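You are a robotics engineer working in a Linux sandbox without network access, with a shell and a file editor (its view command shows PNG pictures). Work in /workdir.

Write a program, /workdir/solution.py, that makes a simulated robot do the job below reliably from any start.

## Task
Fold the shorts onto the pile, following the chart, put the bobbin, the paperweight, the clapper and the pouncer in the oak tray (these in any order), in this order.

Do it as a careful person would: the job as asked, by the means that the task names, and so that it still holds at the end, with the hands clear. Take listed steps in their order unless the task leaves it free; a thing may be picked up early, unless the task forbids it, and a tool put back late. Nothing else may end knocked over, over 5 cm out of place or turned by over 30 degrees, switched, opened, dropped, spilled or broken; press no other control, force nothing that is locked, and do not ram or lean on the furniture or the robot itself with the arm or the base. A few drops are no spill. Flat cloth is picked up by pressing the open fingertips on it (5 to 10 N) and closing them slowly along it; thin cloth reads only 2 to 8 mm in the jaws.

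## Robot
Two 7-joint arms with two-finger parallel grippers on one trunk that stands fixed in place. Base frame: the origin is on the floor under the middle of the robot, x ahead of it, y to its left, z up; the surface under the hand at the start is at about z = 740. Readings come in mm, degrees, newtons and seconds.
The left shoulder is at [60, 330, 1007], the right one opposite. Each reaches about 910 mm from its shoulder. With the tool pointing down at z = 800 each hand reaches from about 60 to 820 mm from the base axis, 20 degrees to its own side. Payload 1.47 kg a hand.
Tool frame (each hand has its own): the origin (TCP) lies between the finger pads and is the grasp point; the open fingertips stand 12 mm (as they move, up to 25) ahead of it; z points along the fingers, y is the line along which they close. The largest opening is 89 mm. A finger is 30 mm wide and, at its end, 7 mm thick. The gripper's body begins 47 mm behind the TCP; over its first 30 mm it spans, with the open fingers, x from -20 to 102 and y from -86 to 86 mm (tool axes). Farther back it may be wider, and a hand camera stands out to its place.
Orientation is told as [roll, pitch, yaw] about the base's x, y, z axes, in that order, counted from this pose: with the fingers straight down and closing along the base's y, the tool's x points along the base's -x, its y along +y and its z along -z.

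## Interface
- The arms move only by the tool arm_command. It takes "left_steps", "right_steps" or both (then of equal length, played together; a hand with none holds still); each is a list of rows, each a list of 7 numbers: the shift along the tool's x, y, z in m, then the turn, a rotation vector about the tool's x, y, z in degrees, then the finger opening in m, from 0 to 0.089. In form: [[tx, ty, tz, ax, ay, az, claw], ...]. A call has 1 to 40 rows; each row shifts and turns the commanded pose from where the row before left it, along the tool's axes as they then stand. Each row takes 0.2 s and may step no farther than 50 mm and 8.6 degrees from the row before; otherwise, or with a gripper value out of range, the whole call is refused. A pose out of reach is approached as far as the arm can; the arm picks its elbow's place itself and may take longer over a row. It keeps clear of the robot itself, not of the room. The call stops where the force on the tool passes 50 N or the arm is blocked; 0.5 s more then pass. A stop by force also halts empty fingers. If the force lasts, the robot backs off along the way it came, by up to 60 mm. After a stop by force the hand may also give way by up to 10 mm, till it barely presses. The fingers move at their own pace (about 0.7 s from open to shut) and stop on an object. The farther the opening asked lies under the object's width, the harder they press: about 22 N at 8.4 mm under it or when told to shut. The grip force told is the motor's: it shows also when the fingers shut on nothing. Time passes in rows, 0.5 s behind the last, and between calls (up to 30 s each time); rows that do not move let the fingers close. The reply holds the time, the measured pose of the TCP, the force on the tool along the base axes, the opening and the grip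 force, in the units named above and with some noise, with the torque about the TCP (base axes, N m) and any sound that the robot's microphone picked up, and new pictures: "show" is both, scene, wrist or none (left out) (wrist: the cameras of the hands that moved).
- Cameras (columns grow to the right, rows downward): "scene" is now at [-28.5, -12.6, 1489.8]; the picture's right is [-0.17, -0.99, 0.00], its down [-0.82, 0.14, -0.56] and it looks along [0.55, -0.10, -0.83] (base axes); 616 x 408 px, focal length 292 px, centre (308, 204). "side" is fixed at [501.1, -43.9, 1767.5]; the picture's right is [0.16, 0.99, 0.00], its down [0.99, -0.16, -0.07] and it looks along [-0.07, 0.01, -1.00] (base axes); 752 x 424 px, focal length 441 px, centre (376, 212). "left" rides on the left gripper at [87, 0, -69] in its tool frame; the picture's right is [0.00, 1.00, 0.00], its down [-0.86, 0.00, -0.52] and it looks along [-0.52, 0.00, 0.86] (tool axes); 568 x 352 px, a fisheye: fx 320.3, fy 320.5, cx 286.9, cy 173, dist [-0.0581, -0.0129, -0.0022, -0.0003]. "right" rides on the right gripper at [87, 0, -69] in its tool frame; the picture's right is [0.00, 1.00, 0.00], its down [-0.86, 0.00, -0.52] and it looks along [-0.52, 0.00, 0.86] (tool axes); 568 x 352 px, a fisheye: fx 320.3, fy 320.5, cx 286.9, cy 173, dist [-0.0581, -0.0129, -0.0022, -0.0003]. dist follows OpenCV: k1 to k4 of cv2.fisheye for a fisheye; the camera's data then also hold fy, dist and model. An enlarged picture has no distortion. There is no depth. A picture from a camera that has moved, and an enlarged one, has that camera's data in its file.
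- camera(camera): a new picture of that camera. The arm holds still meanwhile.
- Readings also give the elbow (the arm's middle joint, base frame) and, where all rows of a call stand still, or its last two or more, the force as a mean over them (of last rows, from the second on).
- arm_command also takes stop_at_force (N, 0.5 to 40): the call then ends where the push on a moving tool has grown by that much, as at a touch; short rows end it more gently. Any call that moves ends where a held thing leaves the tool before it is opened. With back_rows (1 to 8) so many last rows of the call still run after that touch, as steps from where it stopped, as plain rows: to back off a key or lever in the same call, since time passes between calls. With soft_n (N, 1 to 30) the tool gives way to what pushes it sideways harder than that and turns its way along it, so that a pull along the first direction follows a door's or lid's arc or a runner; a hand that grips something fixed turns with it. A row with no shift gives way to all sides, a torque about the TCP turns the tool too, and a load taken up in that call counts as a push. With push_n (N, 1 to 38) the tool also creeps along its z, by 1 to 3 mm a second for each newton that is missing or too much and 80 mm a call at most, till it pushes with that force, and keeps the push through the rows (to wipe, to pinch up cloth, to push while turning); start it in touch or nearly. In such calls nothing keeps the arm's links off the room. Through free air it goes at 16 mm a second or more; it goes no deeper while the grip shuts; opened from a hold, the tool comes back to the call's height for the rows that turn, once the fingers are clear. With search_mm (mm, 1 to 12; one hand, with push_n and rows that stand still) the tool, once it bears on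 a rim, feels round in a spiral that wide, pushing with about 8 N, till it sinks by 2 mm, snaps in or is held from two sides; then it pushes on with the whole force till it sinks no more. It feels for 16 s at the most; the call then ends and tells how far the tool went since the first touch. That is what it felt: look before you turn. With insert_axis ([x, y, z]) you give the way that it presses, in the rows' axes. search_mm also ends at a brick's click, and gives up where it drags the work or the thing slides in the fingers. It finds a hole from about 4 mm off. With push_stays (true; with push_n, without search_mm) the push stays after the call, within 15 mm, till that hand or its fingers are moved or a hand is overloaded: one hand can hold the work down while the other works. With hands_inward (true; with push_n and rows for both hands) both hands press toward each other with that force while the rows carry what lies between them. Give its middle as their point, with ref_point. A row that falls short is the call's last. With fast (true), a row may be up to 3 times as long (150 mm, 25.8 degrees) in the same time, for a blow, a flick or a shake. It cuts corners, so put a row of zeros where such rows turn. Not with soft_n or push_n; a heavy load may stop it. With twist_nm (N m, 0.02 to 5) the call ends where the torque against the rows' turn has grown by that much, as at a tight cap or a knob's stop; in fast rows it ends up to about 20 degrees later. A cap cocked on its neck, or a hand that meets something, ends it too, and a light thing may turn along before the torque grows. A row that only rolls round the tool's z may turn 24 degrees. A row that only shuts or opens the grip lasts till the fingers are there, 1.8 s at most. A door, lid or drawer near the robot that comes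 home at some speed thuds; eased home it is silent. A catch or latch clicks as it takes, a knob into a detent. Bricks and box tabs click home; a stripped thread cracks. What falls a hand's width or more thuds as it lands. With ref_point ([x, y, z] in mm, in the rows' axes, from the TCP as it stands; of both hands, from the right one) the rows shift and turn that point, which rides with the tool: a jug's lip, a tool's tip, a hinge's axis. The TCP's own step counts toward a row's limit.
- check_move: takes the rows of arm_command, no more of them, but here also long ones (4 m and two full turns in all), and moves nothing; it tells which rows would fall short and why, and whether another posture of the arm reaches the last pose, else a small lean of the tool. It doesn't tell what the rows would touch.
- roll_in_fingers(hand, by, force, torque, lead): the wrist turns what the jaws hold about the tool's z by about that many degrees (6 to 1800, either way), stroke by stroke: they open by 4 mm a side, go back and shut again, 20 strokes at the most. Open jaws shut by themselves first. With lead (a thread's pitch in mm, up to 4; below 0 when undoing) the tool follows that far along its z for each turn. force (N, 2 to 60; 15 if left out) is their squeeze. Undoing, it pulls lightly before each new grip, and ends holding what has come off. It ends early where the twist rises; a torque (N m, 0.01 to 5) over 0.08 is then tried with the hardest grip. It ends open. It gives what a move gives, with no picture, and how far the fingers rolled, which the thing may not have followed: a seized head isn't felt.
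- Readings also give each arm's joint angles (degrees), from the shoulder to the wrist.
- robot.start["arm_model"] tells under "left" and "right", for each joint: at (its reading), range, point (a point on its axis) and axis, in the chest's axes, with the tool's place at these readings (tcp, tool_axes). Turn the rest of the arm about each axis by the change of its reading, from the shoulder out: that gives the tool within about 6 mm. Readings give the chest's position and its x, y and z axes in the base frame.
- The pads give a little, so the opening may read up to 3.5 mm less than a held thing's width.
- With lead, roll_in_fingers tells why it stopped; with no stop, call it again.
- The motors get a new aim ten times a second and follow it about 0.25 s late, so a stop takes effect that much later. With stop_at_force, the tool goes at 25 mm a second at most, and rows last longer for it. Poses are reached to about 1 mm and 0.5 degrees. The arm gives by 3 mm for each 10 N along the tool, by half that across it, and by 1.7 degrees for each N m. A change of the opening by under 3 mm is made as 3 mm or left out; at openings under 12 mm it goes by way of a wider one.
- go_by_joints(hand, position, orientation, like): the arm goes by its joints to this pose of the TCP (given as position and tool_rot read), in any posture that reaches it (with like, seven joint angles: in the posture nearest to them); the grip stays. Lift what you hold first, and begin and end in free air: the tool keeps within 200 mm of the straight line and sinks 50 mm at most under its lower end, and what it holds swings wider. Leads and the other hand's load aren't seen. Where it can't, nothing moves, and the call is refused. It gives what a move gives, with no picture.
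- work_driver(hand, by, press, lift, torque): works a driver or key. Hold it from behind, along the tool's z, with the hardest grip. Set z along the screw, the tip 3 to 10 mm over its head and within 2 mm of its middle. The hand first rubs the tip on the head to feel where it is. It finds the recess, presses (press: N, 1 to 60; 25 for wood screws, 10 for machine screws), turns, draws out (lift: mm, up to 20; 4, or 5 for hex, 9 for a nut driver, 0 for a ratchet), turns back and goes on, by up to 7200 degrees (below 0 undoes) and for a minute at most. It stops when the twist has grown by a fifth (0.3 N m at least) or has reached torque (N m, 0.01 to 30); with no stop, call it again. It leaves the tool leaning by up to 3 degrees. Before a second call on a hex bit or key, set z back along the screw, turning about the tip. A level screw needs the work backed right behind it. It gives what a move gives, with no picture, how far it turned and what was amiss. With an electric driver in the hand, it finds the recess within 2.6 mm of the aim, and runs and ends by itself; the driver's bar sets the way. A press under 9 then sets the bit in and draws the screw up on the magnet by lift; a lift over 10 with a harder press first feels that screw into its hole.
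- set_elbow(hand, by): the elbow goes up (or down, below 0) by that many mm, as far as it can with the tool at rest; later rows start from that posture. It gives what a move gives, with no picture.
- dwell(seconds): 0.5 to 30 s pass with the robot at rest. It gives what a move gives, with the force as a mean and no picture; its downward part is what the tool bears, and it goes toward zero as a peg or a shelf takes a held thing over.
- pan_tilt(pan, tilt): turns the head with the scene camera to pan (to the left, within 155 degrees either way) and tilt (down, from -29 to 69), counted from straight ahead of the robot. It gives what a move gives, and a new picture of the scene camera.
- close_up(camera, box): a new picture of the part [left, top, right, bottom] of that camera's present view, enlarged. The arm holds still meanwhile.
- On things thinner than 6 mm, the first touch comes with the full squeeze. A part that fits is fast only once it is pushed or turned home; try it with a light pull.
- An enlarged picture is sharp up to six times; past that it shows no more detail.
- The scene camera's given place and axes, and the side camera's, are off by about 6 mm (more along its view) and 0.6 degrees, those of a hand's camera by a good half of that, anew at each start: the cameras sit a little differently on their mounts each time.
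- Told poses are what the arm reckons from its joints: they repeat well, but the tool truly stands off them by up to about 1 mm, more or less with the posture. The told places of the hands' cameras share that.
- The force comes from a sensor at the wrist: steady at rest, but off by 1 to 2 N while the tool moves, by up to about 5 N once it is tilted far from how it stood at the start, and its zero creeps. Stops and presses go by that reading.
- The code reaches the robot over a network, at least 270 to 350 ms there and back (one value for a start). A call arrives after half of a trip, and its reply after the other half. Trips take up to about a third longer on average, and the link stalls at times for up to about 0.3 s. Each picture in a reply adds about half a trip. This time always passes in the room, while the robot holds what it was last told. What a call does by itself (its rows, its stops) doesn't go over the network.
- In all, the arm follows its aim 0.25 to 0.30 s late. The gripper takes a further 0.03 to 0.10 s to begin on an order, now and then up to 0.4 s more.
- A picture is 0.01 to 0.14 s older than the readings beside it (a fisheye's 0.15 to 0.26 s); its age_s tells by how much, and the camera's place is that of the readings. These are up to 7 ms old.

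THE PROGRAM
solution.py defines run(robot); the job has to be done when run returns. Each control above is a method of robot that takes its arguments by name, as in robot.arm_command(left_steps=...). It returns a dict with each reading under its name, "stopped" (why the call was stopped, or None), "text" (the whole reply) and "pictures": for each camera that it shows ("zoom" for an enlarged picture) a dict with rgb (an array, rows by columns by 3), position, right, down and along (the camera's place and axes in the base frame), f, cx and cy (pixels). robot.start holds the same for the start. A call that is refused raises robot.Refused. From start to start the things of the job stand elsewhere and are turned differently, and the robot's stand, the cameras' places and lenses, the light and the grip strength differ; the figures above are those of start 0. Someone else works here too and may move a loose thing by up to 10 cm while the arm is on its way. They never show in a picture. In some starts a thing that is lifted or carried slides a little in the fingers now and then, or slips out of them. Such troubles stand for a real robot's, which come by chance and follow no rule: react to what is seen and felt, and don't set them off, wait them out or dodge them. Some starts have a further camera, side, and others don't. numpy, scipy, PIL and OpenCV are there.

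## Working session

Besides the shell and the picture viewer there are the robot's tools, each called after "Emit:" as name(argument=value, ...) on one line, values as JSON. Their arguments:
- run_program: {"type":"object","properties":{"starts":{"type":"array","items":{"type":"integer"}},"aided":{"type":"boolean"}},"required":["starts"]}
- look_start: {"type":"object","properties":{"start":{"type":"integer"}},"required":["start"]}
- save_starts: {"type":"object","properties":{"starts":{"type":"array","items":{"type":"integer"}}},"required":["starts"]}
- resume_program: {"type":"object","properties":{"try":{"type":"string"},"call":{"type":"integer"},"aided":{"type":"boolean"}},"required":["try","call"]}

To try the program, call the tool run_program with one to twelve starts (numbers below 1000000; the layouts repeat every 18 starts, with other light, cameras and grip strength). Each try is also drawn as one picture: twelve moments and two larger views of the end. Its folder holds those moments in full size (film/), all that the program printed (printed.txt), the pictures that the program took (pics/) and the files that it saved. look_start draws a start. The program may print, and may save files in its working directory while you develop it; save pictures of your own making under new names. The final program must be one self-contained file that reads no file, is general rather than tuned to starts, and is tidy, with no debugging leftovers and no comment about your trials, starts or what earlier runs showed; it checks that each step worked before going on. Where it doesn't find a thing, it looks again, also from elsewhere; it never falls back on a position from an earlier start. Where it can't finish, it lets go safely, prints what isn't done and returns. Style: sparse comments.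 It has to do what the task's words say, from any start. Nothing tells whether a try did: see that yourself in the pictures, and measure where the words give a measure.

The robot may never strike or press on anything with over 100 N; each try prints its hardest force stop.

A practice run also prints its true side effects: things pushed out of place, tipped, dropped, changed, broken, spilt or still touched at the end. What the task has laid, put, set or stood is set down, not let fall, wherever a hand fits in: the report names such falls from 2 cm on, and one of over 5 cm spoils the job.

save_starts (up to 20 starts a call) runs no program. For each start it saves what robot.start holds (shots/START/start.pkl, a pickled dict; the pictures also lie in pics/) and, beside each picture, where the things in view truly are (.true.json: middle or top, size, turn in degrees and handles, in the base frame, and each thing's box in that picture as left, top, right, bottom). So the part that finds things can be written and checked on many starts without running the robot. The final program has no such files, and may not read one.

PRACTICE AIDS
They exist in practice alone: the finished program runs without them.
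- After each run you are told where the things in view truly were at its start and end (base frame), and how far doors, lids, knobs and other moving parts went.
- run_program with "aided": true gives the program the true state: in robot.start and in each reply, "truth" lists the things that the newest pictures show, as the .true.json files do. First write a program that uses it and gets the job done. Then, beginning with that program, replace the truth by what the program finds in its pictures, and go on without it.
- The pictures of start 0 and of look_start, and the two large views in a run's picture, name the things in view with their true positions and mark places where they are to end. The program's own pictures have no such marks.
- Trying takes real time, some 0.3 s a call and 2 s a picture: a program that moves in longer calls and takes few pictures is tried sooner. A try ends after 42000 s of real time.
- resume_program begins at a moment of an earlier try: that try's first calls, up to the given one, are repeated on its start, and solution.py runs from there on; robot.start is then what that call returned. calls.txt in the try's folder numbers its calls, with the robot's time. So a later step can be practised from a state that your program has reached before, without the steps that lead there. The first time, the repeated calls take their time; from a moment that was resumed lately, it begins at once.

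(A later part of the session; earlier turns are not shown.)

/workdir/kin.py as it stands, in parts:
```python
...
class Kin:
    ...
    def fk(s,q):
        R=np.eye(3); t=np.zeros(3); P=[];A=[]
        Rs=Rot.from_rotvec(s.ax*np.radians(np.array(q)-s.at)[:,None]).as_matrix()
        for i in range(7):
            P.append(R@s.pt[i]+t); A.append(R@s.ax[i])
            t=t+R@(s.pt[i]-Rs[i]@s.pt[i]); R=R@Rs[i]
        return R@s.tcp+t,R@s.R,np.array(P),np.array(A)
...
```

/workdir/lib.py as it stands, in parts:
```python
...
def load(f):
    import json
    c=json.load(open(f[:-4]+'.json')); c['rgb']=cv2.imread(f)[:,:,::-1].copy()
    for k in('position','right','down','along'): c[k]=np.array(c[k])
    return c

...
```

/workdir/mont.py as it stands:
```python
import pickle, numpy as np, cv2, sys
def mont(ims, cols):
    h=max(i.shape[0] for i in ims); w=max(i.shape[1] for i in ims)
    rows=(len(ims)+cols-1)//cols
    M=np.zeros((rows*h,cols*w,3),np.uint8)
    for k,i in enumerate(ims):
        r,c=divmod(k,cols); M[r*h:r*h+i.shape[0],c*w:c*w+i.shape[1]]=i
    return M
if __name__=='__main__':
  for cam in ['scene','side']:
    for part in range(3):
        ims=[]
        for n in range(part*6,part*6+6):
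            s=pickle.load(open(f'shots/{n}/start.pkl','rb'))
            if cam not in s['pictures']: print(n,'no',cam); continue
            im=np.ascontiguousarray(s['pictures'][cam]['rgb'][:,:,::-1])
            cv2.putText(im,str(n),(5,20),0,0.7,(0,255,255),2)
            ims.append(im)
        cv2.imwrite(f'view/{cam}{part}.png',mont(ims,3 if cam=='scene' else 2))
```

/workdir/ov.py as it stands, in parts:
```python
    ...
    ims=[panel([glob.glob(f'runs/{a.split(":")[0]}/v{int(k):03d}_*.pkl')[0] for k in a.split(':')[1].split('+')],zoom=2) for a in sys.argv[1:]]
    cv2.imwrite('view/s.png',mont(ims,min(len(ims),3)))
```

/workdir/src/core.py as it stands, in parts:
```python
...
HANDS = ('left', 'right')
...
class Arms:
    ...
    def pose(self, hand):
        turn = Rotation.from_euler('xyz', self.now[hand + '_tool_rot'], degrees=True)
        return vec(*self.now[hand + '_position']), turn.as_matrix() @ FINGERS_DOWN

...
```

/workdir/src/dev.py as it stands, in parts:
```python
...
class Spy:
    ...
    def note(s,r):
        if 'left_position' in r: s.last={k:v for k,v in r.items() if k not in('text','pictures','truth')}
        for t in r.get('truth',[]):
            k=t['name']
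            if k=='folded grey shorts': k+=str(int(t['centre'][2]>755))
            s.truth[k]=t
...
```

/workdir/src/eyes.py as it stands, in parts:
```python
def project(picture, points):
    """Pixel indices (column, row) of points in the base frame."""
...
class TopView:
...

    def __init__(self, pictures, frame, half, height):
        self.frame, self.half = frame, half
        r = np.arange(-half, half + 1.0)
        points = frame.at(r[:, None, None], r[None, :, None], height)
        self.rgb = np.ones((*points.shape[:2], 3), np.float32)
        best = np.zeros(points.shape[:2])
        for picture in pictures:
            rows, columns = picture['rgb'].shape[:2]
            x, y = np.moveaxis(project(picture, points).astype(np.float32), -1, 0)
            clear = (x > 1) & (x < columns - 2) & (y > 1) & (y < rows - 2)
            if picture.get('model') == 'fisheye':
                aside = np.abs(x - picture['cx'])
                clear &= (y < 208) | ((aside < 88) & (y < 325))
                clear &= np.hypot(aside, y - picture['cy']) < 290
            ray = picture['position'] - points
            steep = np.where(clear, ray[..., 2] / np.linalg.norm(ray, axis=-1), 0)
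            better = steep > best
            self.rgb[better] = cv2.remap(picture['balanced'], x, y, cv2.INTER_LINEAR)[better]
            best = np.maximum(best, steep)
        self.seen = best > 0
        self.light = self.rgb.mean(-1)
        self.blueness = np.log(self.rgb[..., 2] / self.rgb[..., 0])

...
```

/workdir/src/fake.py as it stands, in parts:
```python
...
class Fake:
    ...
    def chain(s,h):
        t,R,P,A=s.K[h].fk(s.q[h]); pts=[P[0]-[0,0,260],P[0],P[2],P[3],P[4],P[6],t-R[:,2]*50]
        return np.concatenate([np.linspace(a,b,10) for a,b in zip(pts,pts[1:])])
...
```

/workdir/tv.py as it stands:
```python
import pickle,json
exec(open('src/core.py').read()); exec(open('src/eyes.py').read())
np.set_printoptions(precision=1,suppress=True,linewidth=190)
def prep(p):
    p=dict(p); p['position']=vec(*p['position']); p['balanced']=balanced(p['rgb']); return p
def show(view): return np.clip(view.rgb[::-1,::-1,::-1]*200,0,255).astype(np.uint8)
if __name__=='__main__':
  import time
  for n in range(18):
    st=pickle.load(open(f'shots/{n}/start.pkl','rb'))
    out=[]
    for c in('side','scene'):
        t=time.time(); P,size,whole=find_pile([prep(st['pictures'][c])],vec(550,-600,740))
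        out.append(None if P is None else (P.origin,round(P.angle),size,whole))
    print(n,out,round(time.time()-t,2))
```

```bash
cd /workdir; cat > t2.py <<'E'
import sys; sys.path.insert(0,'src')
from fake import *
exec(open('src/core.py').read())
np.set_printoptions(precision=0,suppress=True,linewidth=200)
f=Fake(1)
names=['base','sh-j3','j3-elb','elb-j5','j5-j7','j7-tcp']
def gap():
    a,b=f.chain('left'),f.chain('right')
    d=np.linalg.norm(a[:,None]-b[None],axis=2); i,j=np.unravel_index(d.argmin(),d.shape); return int(d.min()),names[i//10],i%10,names[j//10],j%10,a[i],b[j]
for n,(l,r) in {'s1#18 fail':([47,51,40,77,-42,61,71],[-51,20,45,126,-30,32,-145]),'s1#20 fail':([48,51,40,72,-40,60,71],[-33,24,29,122,-29,29,-142]),'s15 ok':([60,66,26,52,-41,58,65],[-45,35,35,114,-41,32,-139]),'s2 ok':([61,72,17,44,-49,48,67],[-28,53,31,81,-38,45,-146]),'s15 blocked':([-66,39,116,141,-40,64,157],[-105,22,114,129,-31,54,-131])}.items():
    f.q['left'],f.q['right']=np.array(l,float),np.array(r,float); print(n,gap())
    for h in HANDS: print('   ',h,*f.K[h].fk(f.q[h])[2])
import json
for n in range(18):
    T=json.load(open(f'shots/{n}/all.json')); c=np.array(T['blue shorts']['own_corners'])
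    k=[k for k in T if 'chart' in k][0]
    print(n,c[0,0],(c[0,1]+c[1,1])/2,'chart',T[k].get('centre'),T[k].get('size'),T[k].get('turn',T[k].get('yaw')))
print(T.keys())
E
python3 t2.py
```

```text
s1#18 fail (192, 'j5-j7', np.int64(9), 'base', np.int64(8), array([ 249., -296.,  975.]), array([  60., -330.,  978.]))
    left [  60.  330. 1007.] [  60.  330. 1007.] [ 215.  164. 1191.] [ 208.  122. 1160.] [ 244. -215. 1068.] [ 244. -215. 1068.] [ 249. -296.  975.]
    right [  60. -330. 1007.] [  60. -330. 1007.] [ 123. -408. 1282.] [ 174. -411. 1269.] [ 456. -397. 1061.] [ 456. -397. 1061.] [ 546. -382.  978.]
s1#20 fail (174, 'j5-j7', np.int64(7), 'elb-j5', np.int64(5), array([ 256., -291., 1027.]), array([ 359., -387., 1132.]))
    left [  60.  330. 1007.] [  60.  330. 1007.] [ 212.  161. 1191.] [ 204.  120. 1160.] [ 251. -222. 1093.] [ 251. -222. 1093.] [ 258. -311. 1008.]
    right [  60. -330. 1007.] [  60. -330. 1007.] [ 160. -395. 1274.] [ 209. -396. 1256.] [ 479. -380. 1032.] [ 479. -380. 1032.] [ 568. -363.  948.]
s15 ok (206, 'elb-j5', np.int64(9), 'sh-j3', np.int64(2), array([ 264., -264., 1011.]), array([  86., -356., 1060.]))
    left [  60.  330. 1007.] [  60.  330. 1007.] [ 194.   98. 1126.] [ 183.   70. 1083.] [ 264. -264. 1011.] [ 264. -264. 1011.] [ 287. -352.  928.]
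    right [  60. -330. 1007.] [  60. -330. 1007.] [ 179. -449. 1247.] [ 225. -452. 1222.] [ 500. -448. 1004.] [ 500. -448. 1004.] [ 588. -432.  919.]
s2 ok (208, 'j5-j7', np.int64(7), 'elb-j5', np.int64(3), array([ 338., -332.,  925.]), array([ 410., -421., 1099.]))
    left [  60.  330. 1007.] [  60.  330. 1007.] [ 195.   87. 1097.] [ 189.   66. 1050.] [ 307. -257.  977.] [ 307. -257.  977.] [ 347. -353.  910.]
    right [  60. -330. 1007.] [  60. -330. 1007.] [ 267. -440. 1183.] [ 303. -428. 1147.] [ 622. -408. 1002.] [ 622. -408. 1002.] [ 712. -393.  919.]
s15 blocked (419, 'j5-j7', np.int64(9), 'j5-j7', np.int64(9), array([ 324.,   78., 1060.]), array([ 491., -304., 1106.]))
    left [  60.  330. 1007.] [  60.  330. 1007.] [ 135.  499. 1234.] [ 170.  463. 1249.] [ 303.  152. 1156.] [ 303.  152. 1156.] [ 324.   78. 1060.]
    right [  60. -330. 1007.] [  60. -330. 1007.] [  32. -436. 1278.] [  83. -429. 1286.] [ 407. -332. 1190.] [ 407. -332. 1190.] [ 491. -304. 1106.]
0 303.0 -200.0 chart [827.0, -134.0, 873.0] [420.0, 193.0, 265.0] -99.0
1 253.0 -250.0 chart [767.0, -268.0, 873.0] [420.0, 193.0, 265.0] -78.0Traceback (most recent call last):
  File "/workdir/t2.py", line 16, in <module>
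    k=[k for k in T if 'chart' in k][0]
      ~~~~~~~~~~~~~~~~~~~~~~~~~~~~~~^^^
IndexError: list index out of range
```

View /workdir/runs/012_start1/film.png

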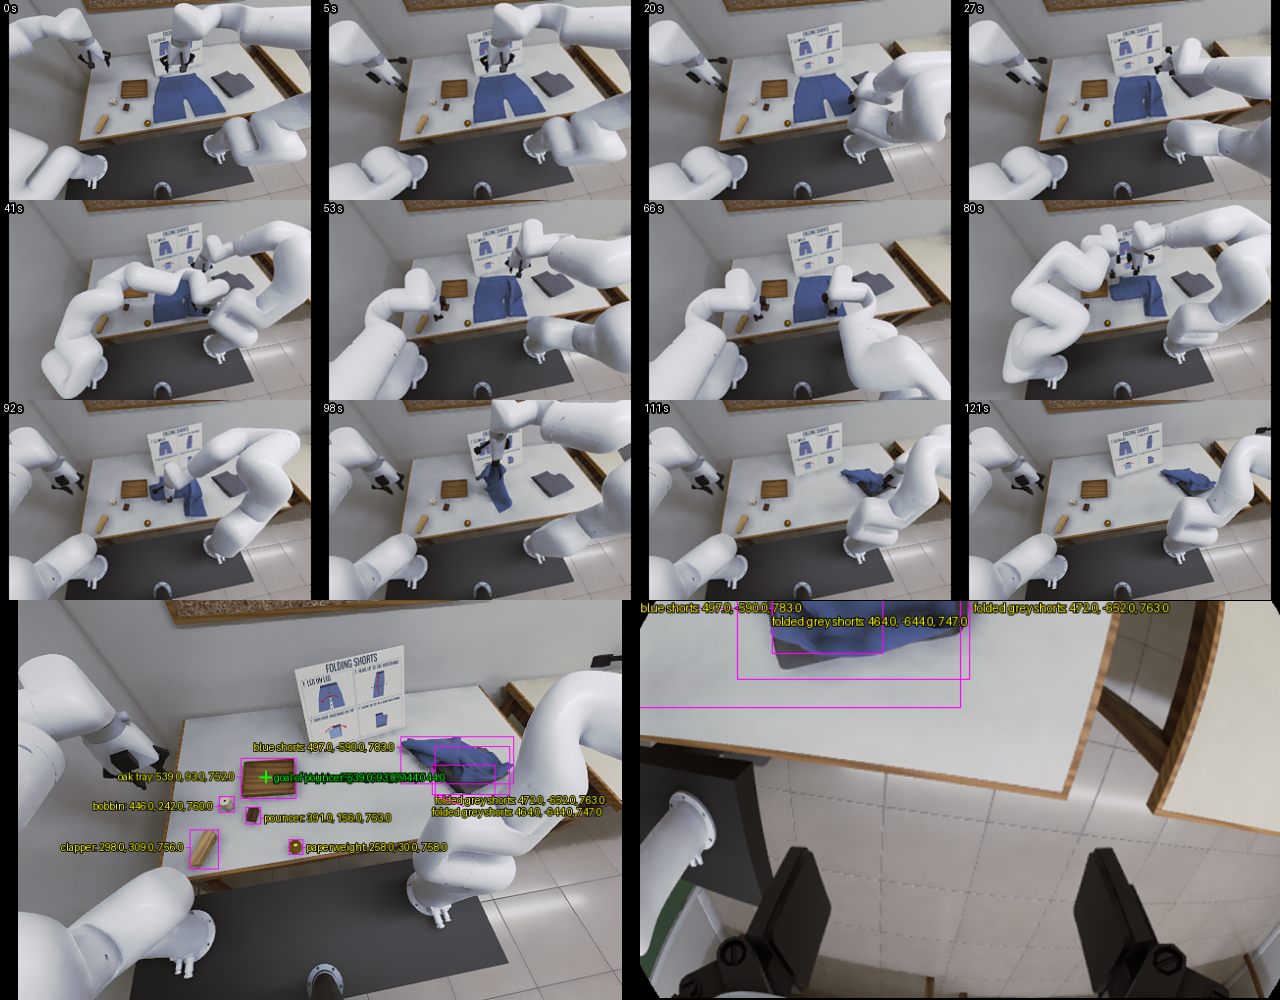

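```bash
cd /workdir; cat > t3.py <<'E'
import pickle,numpy as np,cv2,sys
exec(open('src/core.py').read()); exec(open('src/eyes.py').read())
ims=[]
for n in (15,1,6,0,2,4):
    s=pickle.load(open(f'shots/{n}/start.pkl','rb')); p=dict(s['pictures']['scene']); p['position']=np.array(p['position'])
    im=np.ascontiguousarray(p['rgb'][:,:,::-1])
    for y,c in((500,(0,0,255)),(600,(0,255,0)),(700,(255,0,0)),(800,(0,255,255))):
        pts=project(p,np.array([[x,y,0.] for x in range(-100,1200,50)]))
        cv2.polylines(im,[pts.astype(np.int32)],False,c,1)
    cv2.putText(im,str(n),(5,20),0,0.7,(0,0,255),2)
    ims.append(im[:, :400])
cv2.imwrite('view/s.png',np.vstack([np.hstack(ims[:3]),np.hstack(ims[3:])]))
E
python3 t3.py; grep -h "blocked" runs/*/printed.txt | cut -c1-420
```

```text
#2 go_by t=4.1 rt=9 l p=[496,308,1033] r=[-7,7,59] F=[0.1,0.0,0.1] w=89.0 g=0.0 q=[78,-32,-65,116,-21,73,-100] stopped (left hand): the arm was blocked; the commanded pose is now the measured one 
#22 arm_c t=55.2 rt=450 l p=[325,83,907] r=[2,1,-99] F=[0.5,0.5,-0.4] w=40.0 g=0.1 q=[-66,39,116,141,-40,64,157] stopped in row 11 (left hand): the arm was blocked (forearm on something outside); the commanded pose is now the measured one 
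#22 arm_c t=55.2 rt=450 r p=[513,-318,953] r=[0,-10,-22] F=[0.4,0.2,-0.2] w=39.6 g=0.0 q=[-105,22,114,129,-31,54,-131] stopped in row 11 (left hand): the arm was blocked (forearm on something outside); the commanded pose is now the measured one 
```

View /workdir/view/s.png

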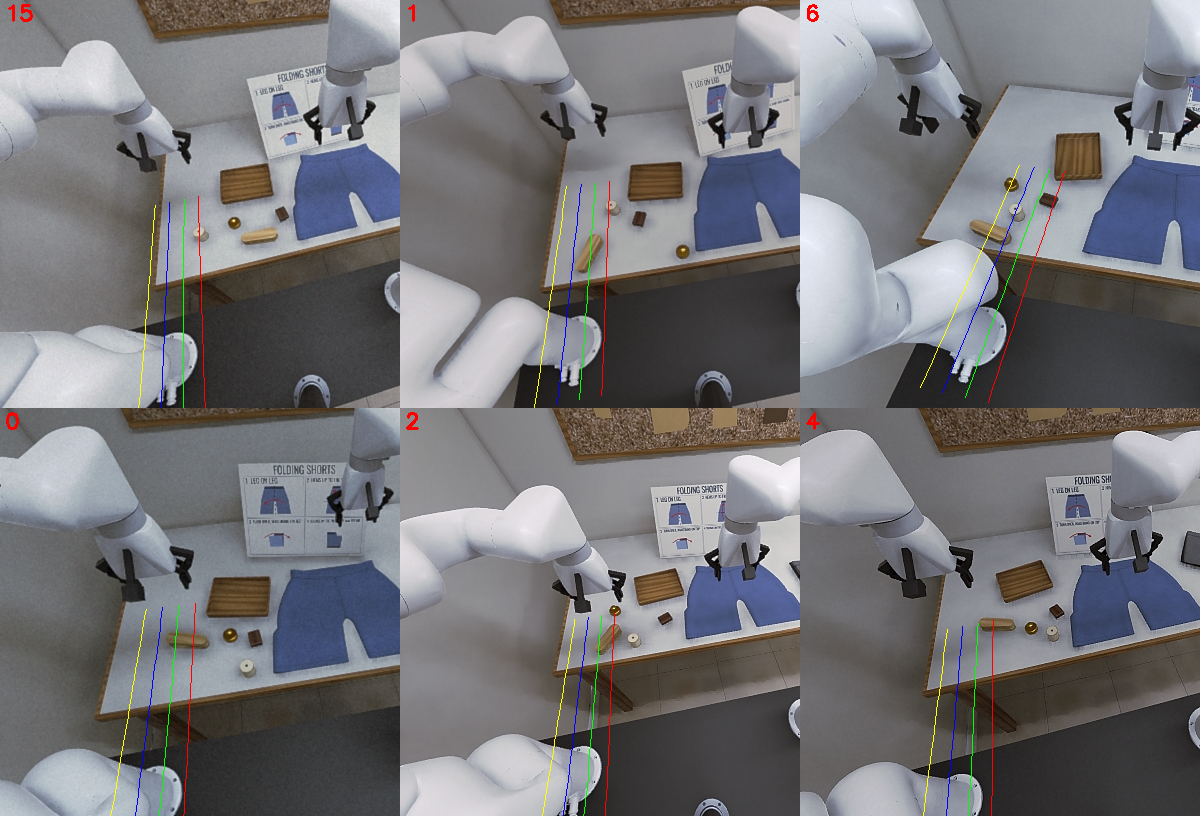

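```bash
cd /workdir; cat > t3.py <<'E'
import pickle,numpy as np,cv2,sys
from kin import Kin
exec(open('src/core.py').read()); exec(open('src/eyes.py').read())
np.set_printoptions(precision=0,suppress=True,linewidth=200)
s=pickle.load(open(f'shots/1/start.pkl','rb')); print(*Kin(s,'left').fk([78,-32,-65,116,-21,73,-100])[2])
for n in range(18):
    s=pickle.load(open(f'shots/{n}/start.pkl','rb')); print(n,s['left_elbow'],s['left_position'],s['right_elbow'],s['right_position'],np.array(s['left_joint angles']))
ims=[]
for n in (15,1,16,2):
    s=pickle.load(open(f'shots/{n}/start.pkl','rb')); p=dict(s['pictures']['scene']); p['position']=np.array(p['position'])
    row=[]
    for z in (0,740):
        X,Y=np.meshgrid(np.arange(1100,-100,-4.),np.arange(1100,100,-4.),indexing='ij')
        px=project(p,np.stack([X,Y,X*0+z],-1)).astype(np.float32)
        im=cv2.remap(np.ascontiguousarray(p['rgb'][:,:,::-1]),px[...,0],px[...,1],cv2.INTER_LINEAR)
        im=cv2.convertScaleAbs(im,alpha=1.8 if z==0 else 1)
        for y in range(400,1001,100):
            cv2.line(im,((1100-y)//4,0),((1100-y)//4,12),(0,0,255),1); cv2.putText(im,str(y//100),((1100-y)//4-4,24),0,0.4,(0,0,255),1)
        row.append(im)
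    ims.append(np.vstack(row))
cv2.imwrite('view/s.png',np.hstack(ims))
E
python3 t3.py
```

```text
[  60.  330. 1007.] [  60.  330. 1007.] [  27.  482. 1255.] [  78.  474. 1267.] [ 415.  377. 1275.] [ 415.  377. 1275.] [ 493.  334. 1189.]
0 [8.1, 387.1, 1294.1] [403.1, 226.7, 1044.1] [238.1, -459.9, 1206.9] [603.4, -243.0, 989.0] [  37.  -25.  -16.  127.   -7.   77. -157.]
1 [192.0, 442.2, 1248.9] [574.3, 254.2, 976.3] [90.1, -420.0, 1289.0] [431.7, -165.8, 1016.5] [ 122.  -33.  -98.  102.  -34.   75. -148.]
2 [32.0, 370.2, 1300.9] [419.4, 196.2, 1010.0] [86.1, -432.9, 1284.9] [428.1, -177.0, 1024.8] [  38.  -19.  -16.  128.   -5.   70. -155.]
3 [73.0, 397.1, 1297.0] [452.2, 200.7, 1053.7] [76.9, -460.0, 1274.0] [417.0, -201.3, 1029.8] [  69.  -19.  -44.  116.  -13.   78. -150.]
4 [48.1, 411.0, 1293.0] [433.3, 230.1, 1083.6] [88.0, -439.0, 1283.1] [426.5, -179.8, 1049.1] [  60.  -23.  -36.  116.  -14.   84. -152.]
5 [68.1, 519.1, 1237.1] [391.3, 247.0, 1044.9] [96.8, -306.2, 1301.0] [455.3, -82.4, 995.6] [  81.  -46.  -46.  128.  -32.   88. -134.]
6 [18.9, 273.0, 1295.9] [415.9, 430.4, 1035.3] [136.9, -275.0, 1288.9] [462.7, -0.3, 1023.6] [-40. -23.  20. 127.   8.  75. 157.]
7 [23.8, 415.0, 1290.0] [404.3, 225.2, 1082.7] [92.0, -403.0, 1293.9] [437.1, -152.5, 1026.1] [  52.  -26.  -27.  120.  -12.   84. -151.]
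8 [96.2, 469.0, 1268.0] [467.0, 258.7, 1006.2] [92.9, -404.0, 1292.9] [436.7, -154.5, 1008.0] [  86.  -32.  -62.  122.  -29.   76. -145.]
9 [47.9, 434.0, 1286.0] [411.8, 210.3, 1063.4] [75.2, -462.0, 1273.1] [414.1, -206.4, 1064.0] [  66.  -28.  -37.  121.  -16.   82. -145.]
10 [45.1, 359.1, 1302.9] [429.7, 173.0, 1057.8] [89.0, -421.0, 1289.0] [431.9, -166.6, 1039.5] [  39.  -16.  -14.  118.   -4.   78. -153.]
11 [-1.9, 393.1, 1290.9] [396.4, 238.8, 1051.1] [80.0, -452.1, 1278.0] [419.9, -193.9, 1023.4] [  36.  -27.  -17.  127.   -8.   78. -157.]
12 [20.1, 524.0, 1229.1] [411.7, 363.8, 1027.9] [51.0, -335.0, 1304.0] [385.3, -70.3, 1072.4] [  66.  -48.  -51.  128.  -35.   87. -152.]
13 [78.0, 274.2, 1299.0] [460.1, 445.9, 976.6] [55.9, -331.2, 1305.1] [387.1, -61.5, 1058.0] [-67. -16.  47. 126.  13.  65. 153.]
14 [39.1, 364.0, 1301.9] [423.6, 185.7, 1010.1] [82.7, -452.0, 1277.0] [421.1, -192.6, 1043.6] [  39.  -17.  -15.  127.   -5.   70. -154.]
15 [87.8, 333.1, 1303.0] [500.6, 238.9, 1004.1] [77.0, -458.1, 1275.1] [416.3, -202.6, 1067.4] [  32.   -5.  -19.  116.   -2.   69. -167.]
16 [50.0, 353.9, 1304.2] [430.4, 170.0, 999.4] [89.1, -432.0, 1285.1] [429.2, -175.5, 1067.1] [  39.  -14.  -14.  126.   -4.   68. -153.]
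17 [34.1, 367.9, 1301.1] [421.9, 190.0, 1054.9] [43.1, -402.0, 1294.8] [370.0, -128.3, 1076.2] [  39.  -18.  -15.  120.   -5.   77. -154.]
```

View /workdir/view/s.png

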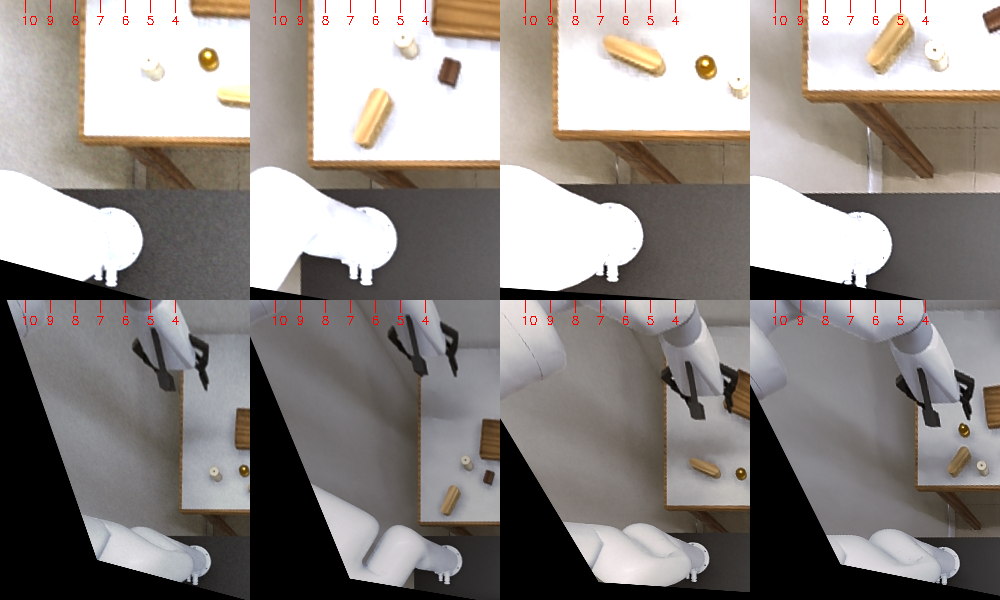

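```bash
cd /workdir; cat ov.py; for n in 2 4 6 9; do echo start $n; grep -E "truth|laid|fold|pile" runs/012_start$n/printed.txt | tail -14 | cut -c1-170; ls runs/012_start$n | tr '\n' ' '; done; python3 -c "
import json
T=json.load(open('shots/2/all.json'))
for k,v in T.items(): print(k,v)
"
```

```text
import sys,glob
from tv import *
from mont import mont
def pic(f):
    r=pickle.load(open(f,'rb')); c=f.split('_')[-1][:-4]; p=prep(r['pictures'][c])
    if c in HANDS:
        R=Rotation.from_euler('xyz',r[c+'_tool_rot'],degrees=True).as_matrix()@FINGERS_DOWN
        if r[c+'_grip_width']>88:
            e,k=mount_error(p,vec(*r[c+'_position']),R); p['position']=p['position']+R@e
    return p,r
def panel(fs,half=220,centre=None,h=8,zoom=1.5,ang=0):
    P=[pic(f) for f in fs]; t=[t for t in P[-1][1].get('truth',[]) if t['name']=='blue shorts']
    c=vec(*(centre if centre is not None else t[0]['centre'][:2]),740)
    v=TopView([p for p,_ in P],Frame(c,ang),half,h); im=np.clip(v.rgb[::-1,::-1,::-1]**0.8*235,0,255).astype(np.uint8)
    im=cv2.resize(im,None,fx=zoom,fy=zoom,interpolation=cv2.INTER_CUBIC)
    for q in (t[0]['own_corners']+[t[0]['neck']] if t else []):
        u,w=v.frame.local(q); cv2.circle(im,(int((half-w)*zoom),int((half-u)*zoom)),3,(0,0,255),1)
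    return im
if __name__=='__main__':
    ims=[panel([glob.glob(f'runs/{a.split(":")[0]}/v{int(k):03d}_*.pkl')[0] for k in a.split(':')[1].split('+')],zoom=2) for a in sys.argv[1:]]
    cv2.imwrite('view/s.png',mont(ims,min(len(ims),3)))
start 2
fold1 [-3.  7.] [378. 237.] 69406 True [array([ -2., 237.]), array([ 2., 31.]), array([370., 151.]), array([378.,   7.])]
#32 left truth [650,-141,753] [[653,-24,771],[663,-29,784],[760,-110,765],[766,-101,748]] [767,-243,751] 793
#33 right truth [650,-141,753] [[653,-24,770],[663,-28,783],[760,-110,765],[766,-101,748]] [767,-243,751] 793
#35 left truth [650,-142,751] [[676,-25,780],[709,-29,754],[759,-110,764],[766,-101,748]] [767,-243,751] 780
#36 right truth [650,-142,751] [[676,-25,780],[709,-29,754],[759,-110,764],[766,-101,748]] [767,-243,751] 780
#39 right truth [650,-142,751] [[676,-25,780],[709,-29,754],[759,-110,764],[766,-101,748]] [767,-243,751] 780
fold2 [153.   7.] [372. 237.] [251.2 112.3] 42787 True
#44 scene truth [606,-167,928] [[637,-73,904],[623,-72,877],[646,-119,815],[616,-116,803]] [580,-238,792] 1030
#46 scene truth [753,-633,918] [[706,-717,890],[727,-725,862],[742,-677,797],[775,-686,799]] [789,-553,788] 1023
#48 scene truth [638,-636,814] [[578,-728,774],[638,-729,772],[710,-682,743],[739,-680,748]] [725,-545,742] 903
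#50 right truth [586,-640,785] [[573,-731,772],[633,-731,777],[706,-688,768],[717,-685,786]] [720,-547,779] 815
#54 right truth [585,-640,784] [[573,-731,772],[633,-731,777],[707,-688,768],[718,-685,785]] [721,-547,778] 806
laid [-108. -101.] [141. 116.] (array([15.7,  5.2]), -1.6365814208984375, array([246. , 217.7])) True
#56 scene truth [585,-640,784] [[573,-731,772],[633,-731,777],[707,-688,768],[718,-685,785]] [721,-547,778] 806
calls.txt film film.png pics printed.txt solution.py v001_scene.pkl v001_scene.png v004_right.pkl v004_right.png v006_right.pkl v006_right.png v008_right.pkl v008_right.png v013_right.pkl v013_right.png v015_right.pkl v015_right.png v025_right.pkl v025_right.png v027_right.pkl v027_right.png v032_left.pkl v032_left.png v033_right.pkl v033_right.png v035_left.pkl v035_left.png v036_right.pkl v036_right.png v039_right.pkl v039_right.png v044_scene.pkl v044_scene.png v046_scene.pkl v046_scene.png v048_scene.pkl v048_scene.png v050_right.pkl v050_right.png v054_right.pkl v054_right.png v056_scene.pkl v056_scene.png start 4
fold1 [-2.  7.] [375. 238.] 67898 True [array([ -1., 238.]), array([ 1., 31.]), array([368., 149.]), array([375.,   7.])]
#32 left truth [651,-139,753] [[651,-21,763],[651,-26,784],[760,-112,764],[766,-103,748]] [766,-244,752] 799
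#33 right truth [651,-139,753] [[651,-21,763],[651,-26,784],[760,-112,764],[766,-103,748]] [766,-244,752] 799
#35 left truth [654,-139,750] [[688,-18,766],[716,-17,745],[760,-111,764],[766,-103,748]] [766,-243,752] 775
#36 right truth [654,-139,750] [[688,-18,766],[716,-17,745],[760,-111,764],[766,-103,748]] [766,-243,752] 775
#39 right truth [654,-139,750] [[688,-18,766],[716,-17,745],[760,-111,764],[766,-103,748]] [766,-243,752] 775
fold2 [158.   8.] [369. 238.] [253.4 113.7] 41189 True
#44 scene truth [607,-168,933] [[647,-70,901],[624,-73,868],[644,-132,819],[612,-131,810]] [566,-245,808] 1033
#46 scene truth [849,-728,927] [[776,-732,878],[786,-764,851],[853,-786,819],[879,-799,822]] [896,-665,803] 1022
#48 scene truth [753,-671,817] [[666,-674,772],[710,-722,773],[795,-745,741],[830,-754,747]] [865,-637,751] 903
#50 right truth [698,-639,784] [[654,-673,772],[690,-725,772],[774,-743,772],[786,-739,788]] [855,-629,778] 816
#54 right truth [698,-639,783] [[654,-673,772],[690,-725,772],[774,-743,772],[786,-740,787]] [856,-629,777] 810
laid [-116.  -98.] [122. 112.] (array([3., 7.]), 0.0, array([238., 210.])) True
#56 scene truth [698,-639,783] [[654,-673,772],[690,-725,772],[774,-743,772],[786,-740,787]] [856,-629,777] 810
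calls.txt film film.png pics printed.txt solution.py v001_scene.pkl v001_scene.png v004_right.pkl v004_right.png v006_right.pkl v006_right.png v008_right.pkl v008_right.png v013_right.pkl v013_right.png v015_right.pkl v015_right.png v025_right.pkl v025_right.png v027_right.pkl v027_right.png v032_left.pkl v032_left.png v033_right.pkl v033_right.png v035_left.pkl v035_left.png v036_right.pkl v036_right.png v039_right.pkl v039_right.png v044_scene.pkl v044_scene.png v046_scene.pkl v046_scene.png v048_scene.pkl v048_scene.png v050_right.pkl v050_right.png v054_right.pkl v054_right.png v056_scene.pkl v056_scene.png start 6
fold1 [-2. -5.] [379. 222.] 72214 True [array([ -2., 221.]), array([4., 5.]), array([365., 150.]), array([378.,  -1.])]
#32 left truth [548,21,753] [[553,129,775],[558,134,787],[658,67,759],[664,59,745]] [668,-74,758] 795
#33 right truth [548,21,753] [[553,129,775],[558,134,787],[658,67,759],[664,59,745]] [668,-74,759] 795
#35 left truth [547,21,751] [[570,123,790],[596,132,781],[658,67,758],[664,59,745]] [668,-74,759] 791
#36 right truth [547,21,751] [[570,123,790],[596,132,781],[658,67,758],[664,59,745]] [668,-74,759] 791
#39 right truth [547,21,751] [[570,123,790],[596,132,781],[658,67,758],[664,59,745]] [668,-74,759] 791
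fold2 [147.  -5.] [371. 232.] [248.5 101.4] 44194 True
#44 scene truth [493,-2,927] [[542,95,919],[517,109,886],[502,48,806],[482,42,801]] [471,-81,791] 1035
#46 scene truth [635,-457,921] [[584,-539,914],[605,-556,879],[622,-509,802],[641,-502,795]] [640,-386,781] 1030
#48 scene truth [532,-466,816] [[463,-562,788],[510,-570,772],[609,-512,745],[634,-500,746]] [616,-375,741] 907
#50 right truth [478,-475,785] [[457,-568,772],[507,-575,772],[603,-521,771],[612,-510,785]] [607,-377,773] 833
#54 right truth [477,-476,784] [[457,-568,772],[507,-575,772],[604,-520,770],[612,-510,784]] [607,-377,772] 823
laid [-119.  -94.] [137. 138.] (array([ 2.7, 16.4]), -5.815620422363281, array([251.7, 226.8])) False
#56 scene truth [477,-476,784] [[457,-568,772],[507,-575,772],[604,-520,770],[612,-510,784]] [607,-377,772] 823
calls.txt film film.png pics printed.txt solution.py v001_scene.pkl v001_scene.png v004_right.pkl v004_right.png v006_right.pkl v006_right.png v008_right.pkl v008_right.png v013_right.pkl v013_right.png v015_right.pkl v015_right.png v025_right.pkl v025_right.png v027_right.pkl v027_right.png v032_left.pkl v032_left.png v033_right.pkl v033_right.png v035_left.pkl v035_left.png v036_right.pkl v036_right.png v039_right.pkl v039_right.png v044_scene.pkl v044_scene.png v046_scene.pkl v046_scene.png v048_scene.pkl v048_scene.png v050_right.pkl v050_right.png v054_right.pkl v054_right.png v056_scene.pkl v056_scene.png start 9
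fold1 [ 0. 10.] [375. 245.] 69457 True [array([  0. , 244.7]), array([ 0., 30.]), array([373., 155.]), array([375.,  10.])]
#32 left truth [652,-134,753] [[655,-16,770],[661,-5,792],[763,-105,767],[766,-100,747]] [767,-238,754] 801
#33 right truth [652,-134,753] [[655,-16,770],[661,-5,792],[763,-105,767],[766,-100,747]] [767,-238,754] 801
#35 left truth [655,-134,750] [[696,-16,765],[716,-2,745],[763,-105,767],[766,-100,747]] [767,-238,754] 776
#36 right truth [655,-134,750] [[696,-16,765],[716,-2,745],[763,-105,767],[766,-100,747]] [767,-238,754] 776
#39 right truth [655,-134,750] [[696,-16,765],[716,-2,745],[763,-105,767],[766,-100,747]] [767,-238,754] 776
fold2 [157.  11.] [368. 244.] [253.8 117.2] 41246 True
#44 scene truth [611,-159,932] [[650,-55,910],[611,-51,870],[651,-109,822],[614,-114,814]] [585,-231,801] 1034
#46 scene truth [758,-576,927] [[727,-666,890],[782,-675,859],[787,-617,814],[813,-601,815]] [734,-499,799] 1026
#48 scene truth [653,-629,818] [[628,-745,777],[703,-721,772],[742,-645,743],[760,-622,747]] [691,-517,741] 907
#50 right truth [603,-657,784] [[630,-747,771],[693,-737,780],[733,-663,769],[736,-646,786]] [691,-524,776] 824
#54 right truth [602,-659,783] [[630,-747,771],[694,-738,779],[733,-663,769],[736,-646,785]] [691,-524,776] 809
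laid [-115. -110.] [132. 113.] (array([ 7.2, -1.7]), -2.8155517578125, array([242.1, 223.5])) True
#56 scene truth [602,-659,783] [[630,-747,771],[694,-738,779],[733,-663,769],[736,-646,785]] [691,-524,776] 809
calls.txt film film.png pics printed.txt solution.py v001_scene.pkl v001_scene.png v004_right.pkl v004_right.png v006_right.pkl v006_right.png v008_right.pkl v008_right.png v013_right.pkl v013_right.png v015_right.pkl v015_right.png v025_right.pkl v025_right.png v027_right.pkl v027_right.png v032_left.pkl v032_left.png v033_right.pkl v033_right.png v035_left.pkl v035_left.png v036_right.pkl v036_right.png v039_right.pkl v039_right.png v044_scene.pkl v044_scene.png v046_scene.pkl v046_scene.png v048_scene.pkl v048_scene.png v050_right.pkl v050_right.png v054_right.pkl v054_right.png v056_scene.pkl v056_scene.png blue shorts {'name': 'blue shorts', 'centre': [584.0, -250.0, 743.0], 'corners': [[403.0, -10.0, 748.0], [403.0, -490.0, 748.0], [767.0, -397.0, 748.0], [766.0, -105.0, 752.0]], 'top_z': 759.0, 'own_corners': [[403.0, -10.0, 748.0], [403.0, -490.0, 748.0], [767.0, -397.0, 748.0], [766.0, -105.0, 752.0]], 'lies_open': 1.0, 'neck': [767.0, -250.0, 742.0]}
bobbin {'name': 'bobbin', 'centre': [426.0, 171.0, 760.0], 'size': [38.0, 38.0, 40.0], 'yaw': 2.0, 'tilt': 0, 'foot_top_z': [740.0, 780.0]}
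hem tray {'name': 'hem tray', 'top': [678.0, 69.0, 744.0], 'size': [182.0, 142.0], 'yaw': -83.0}
paperweight {'name': 'paperweight', 'centre': [584.0, 249.0, 758.0], 'size': [42.0, 42.0, 36.0], 'yaw': 89.0, 'tilt': 0, 'foot_top_z': [740.0, 776.0]}
clapper {'name': 'clapper', 'centre': [453.0, 265.0, 756.0], 'size': [118.0, 38.0, 32.0], 'yaw': 145.0, 'tilt': 0, 'foot_top_z': [740.0, 772.0]}
pouncer {'name': 'pouncer', 'centre': [501.0, 56.0, 753.0], 'size': [36.0, 48.0, 26.0], 'yaw': 24.0, 'tilt': 0, 'foot_top_z': [740.0, 766.0]}
oak tray {'name': 'oak tray', 'centre': [678.0, 69.0, 752.0], 'size': [190.0, 150.0, 25.0], 'yaw': -83.0, 'tilt': 0, 'foot_top_z': [740.0, 765.0]}
```

```bash
cd /workdir; python3 - <<'E'
import cv2,numpy as np
rows=[]
for n in (2,4,9):
    r=[cv2.resize(cv2.imread(f'runs/012_start{n}/v{k}_scene.png'),(400,265)) for k in ('044','046','048','056')]
    rows.append(np.hstack(r))
cv2.imwrite('view/s.png',np.vstack(rows))
import json
T=json.load(open('shots/0/all.json'))
for k,v in T.items():
    if 'grey' in k: print(k,v)
E
```

```text
folded grey shorts1 {'name': 'folded grey shorts', 'centre': [497.0, -600.0, 763.0], 'size': [242.0, 219.0, 15.0], 'yaw': -100.0, 'tilt': 0, 'foot_top_z': [755.0, 771.0]}
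folded grey shorts0 {'name': 'folded grey shorts', 'centre': [496.0, -588.0, 747.0], 'size': [242.0, 219.0, 15.0], 'yaw': -102.0, 'tilt': 0, 'foot_top_z': [737.0, 757.0]}
```

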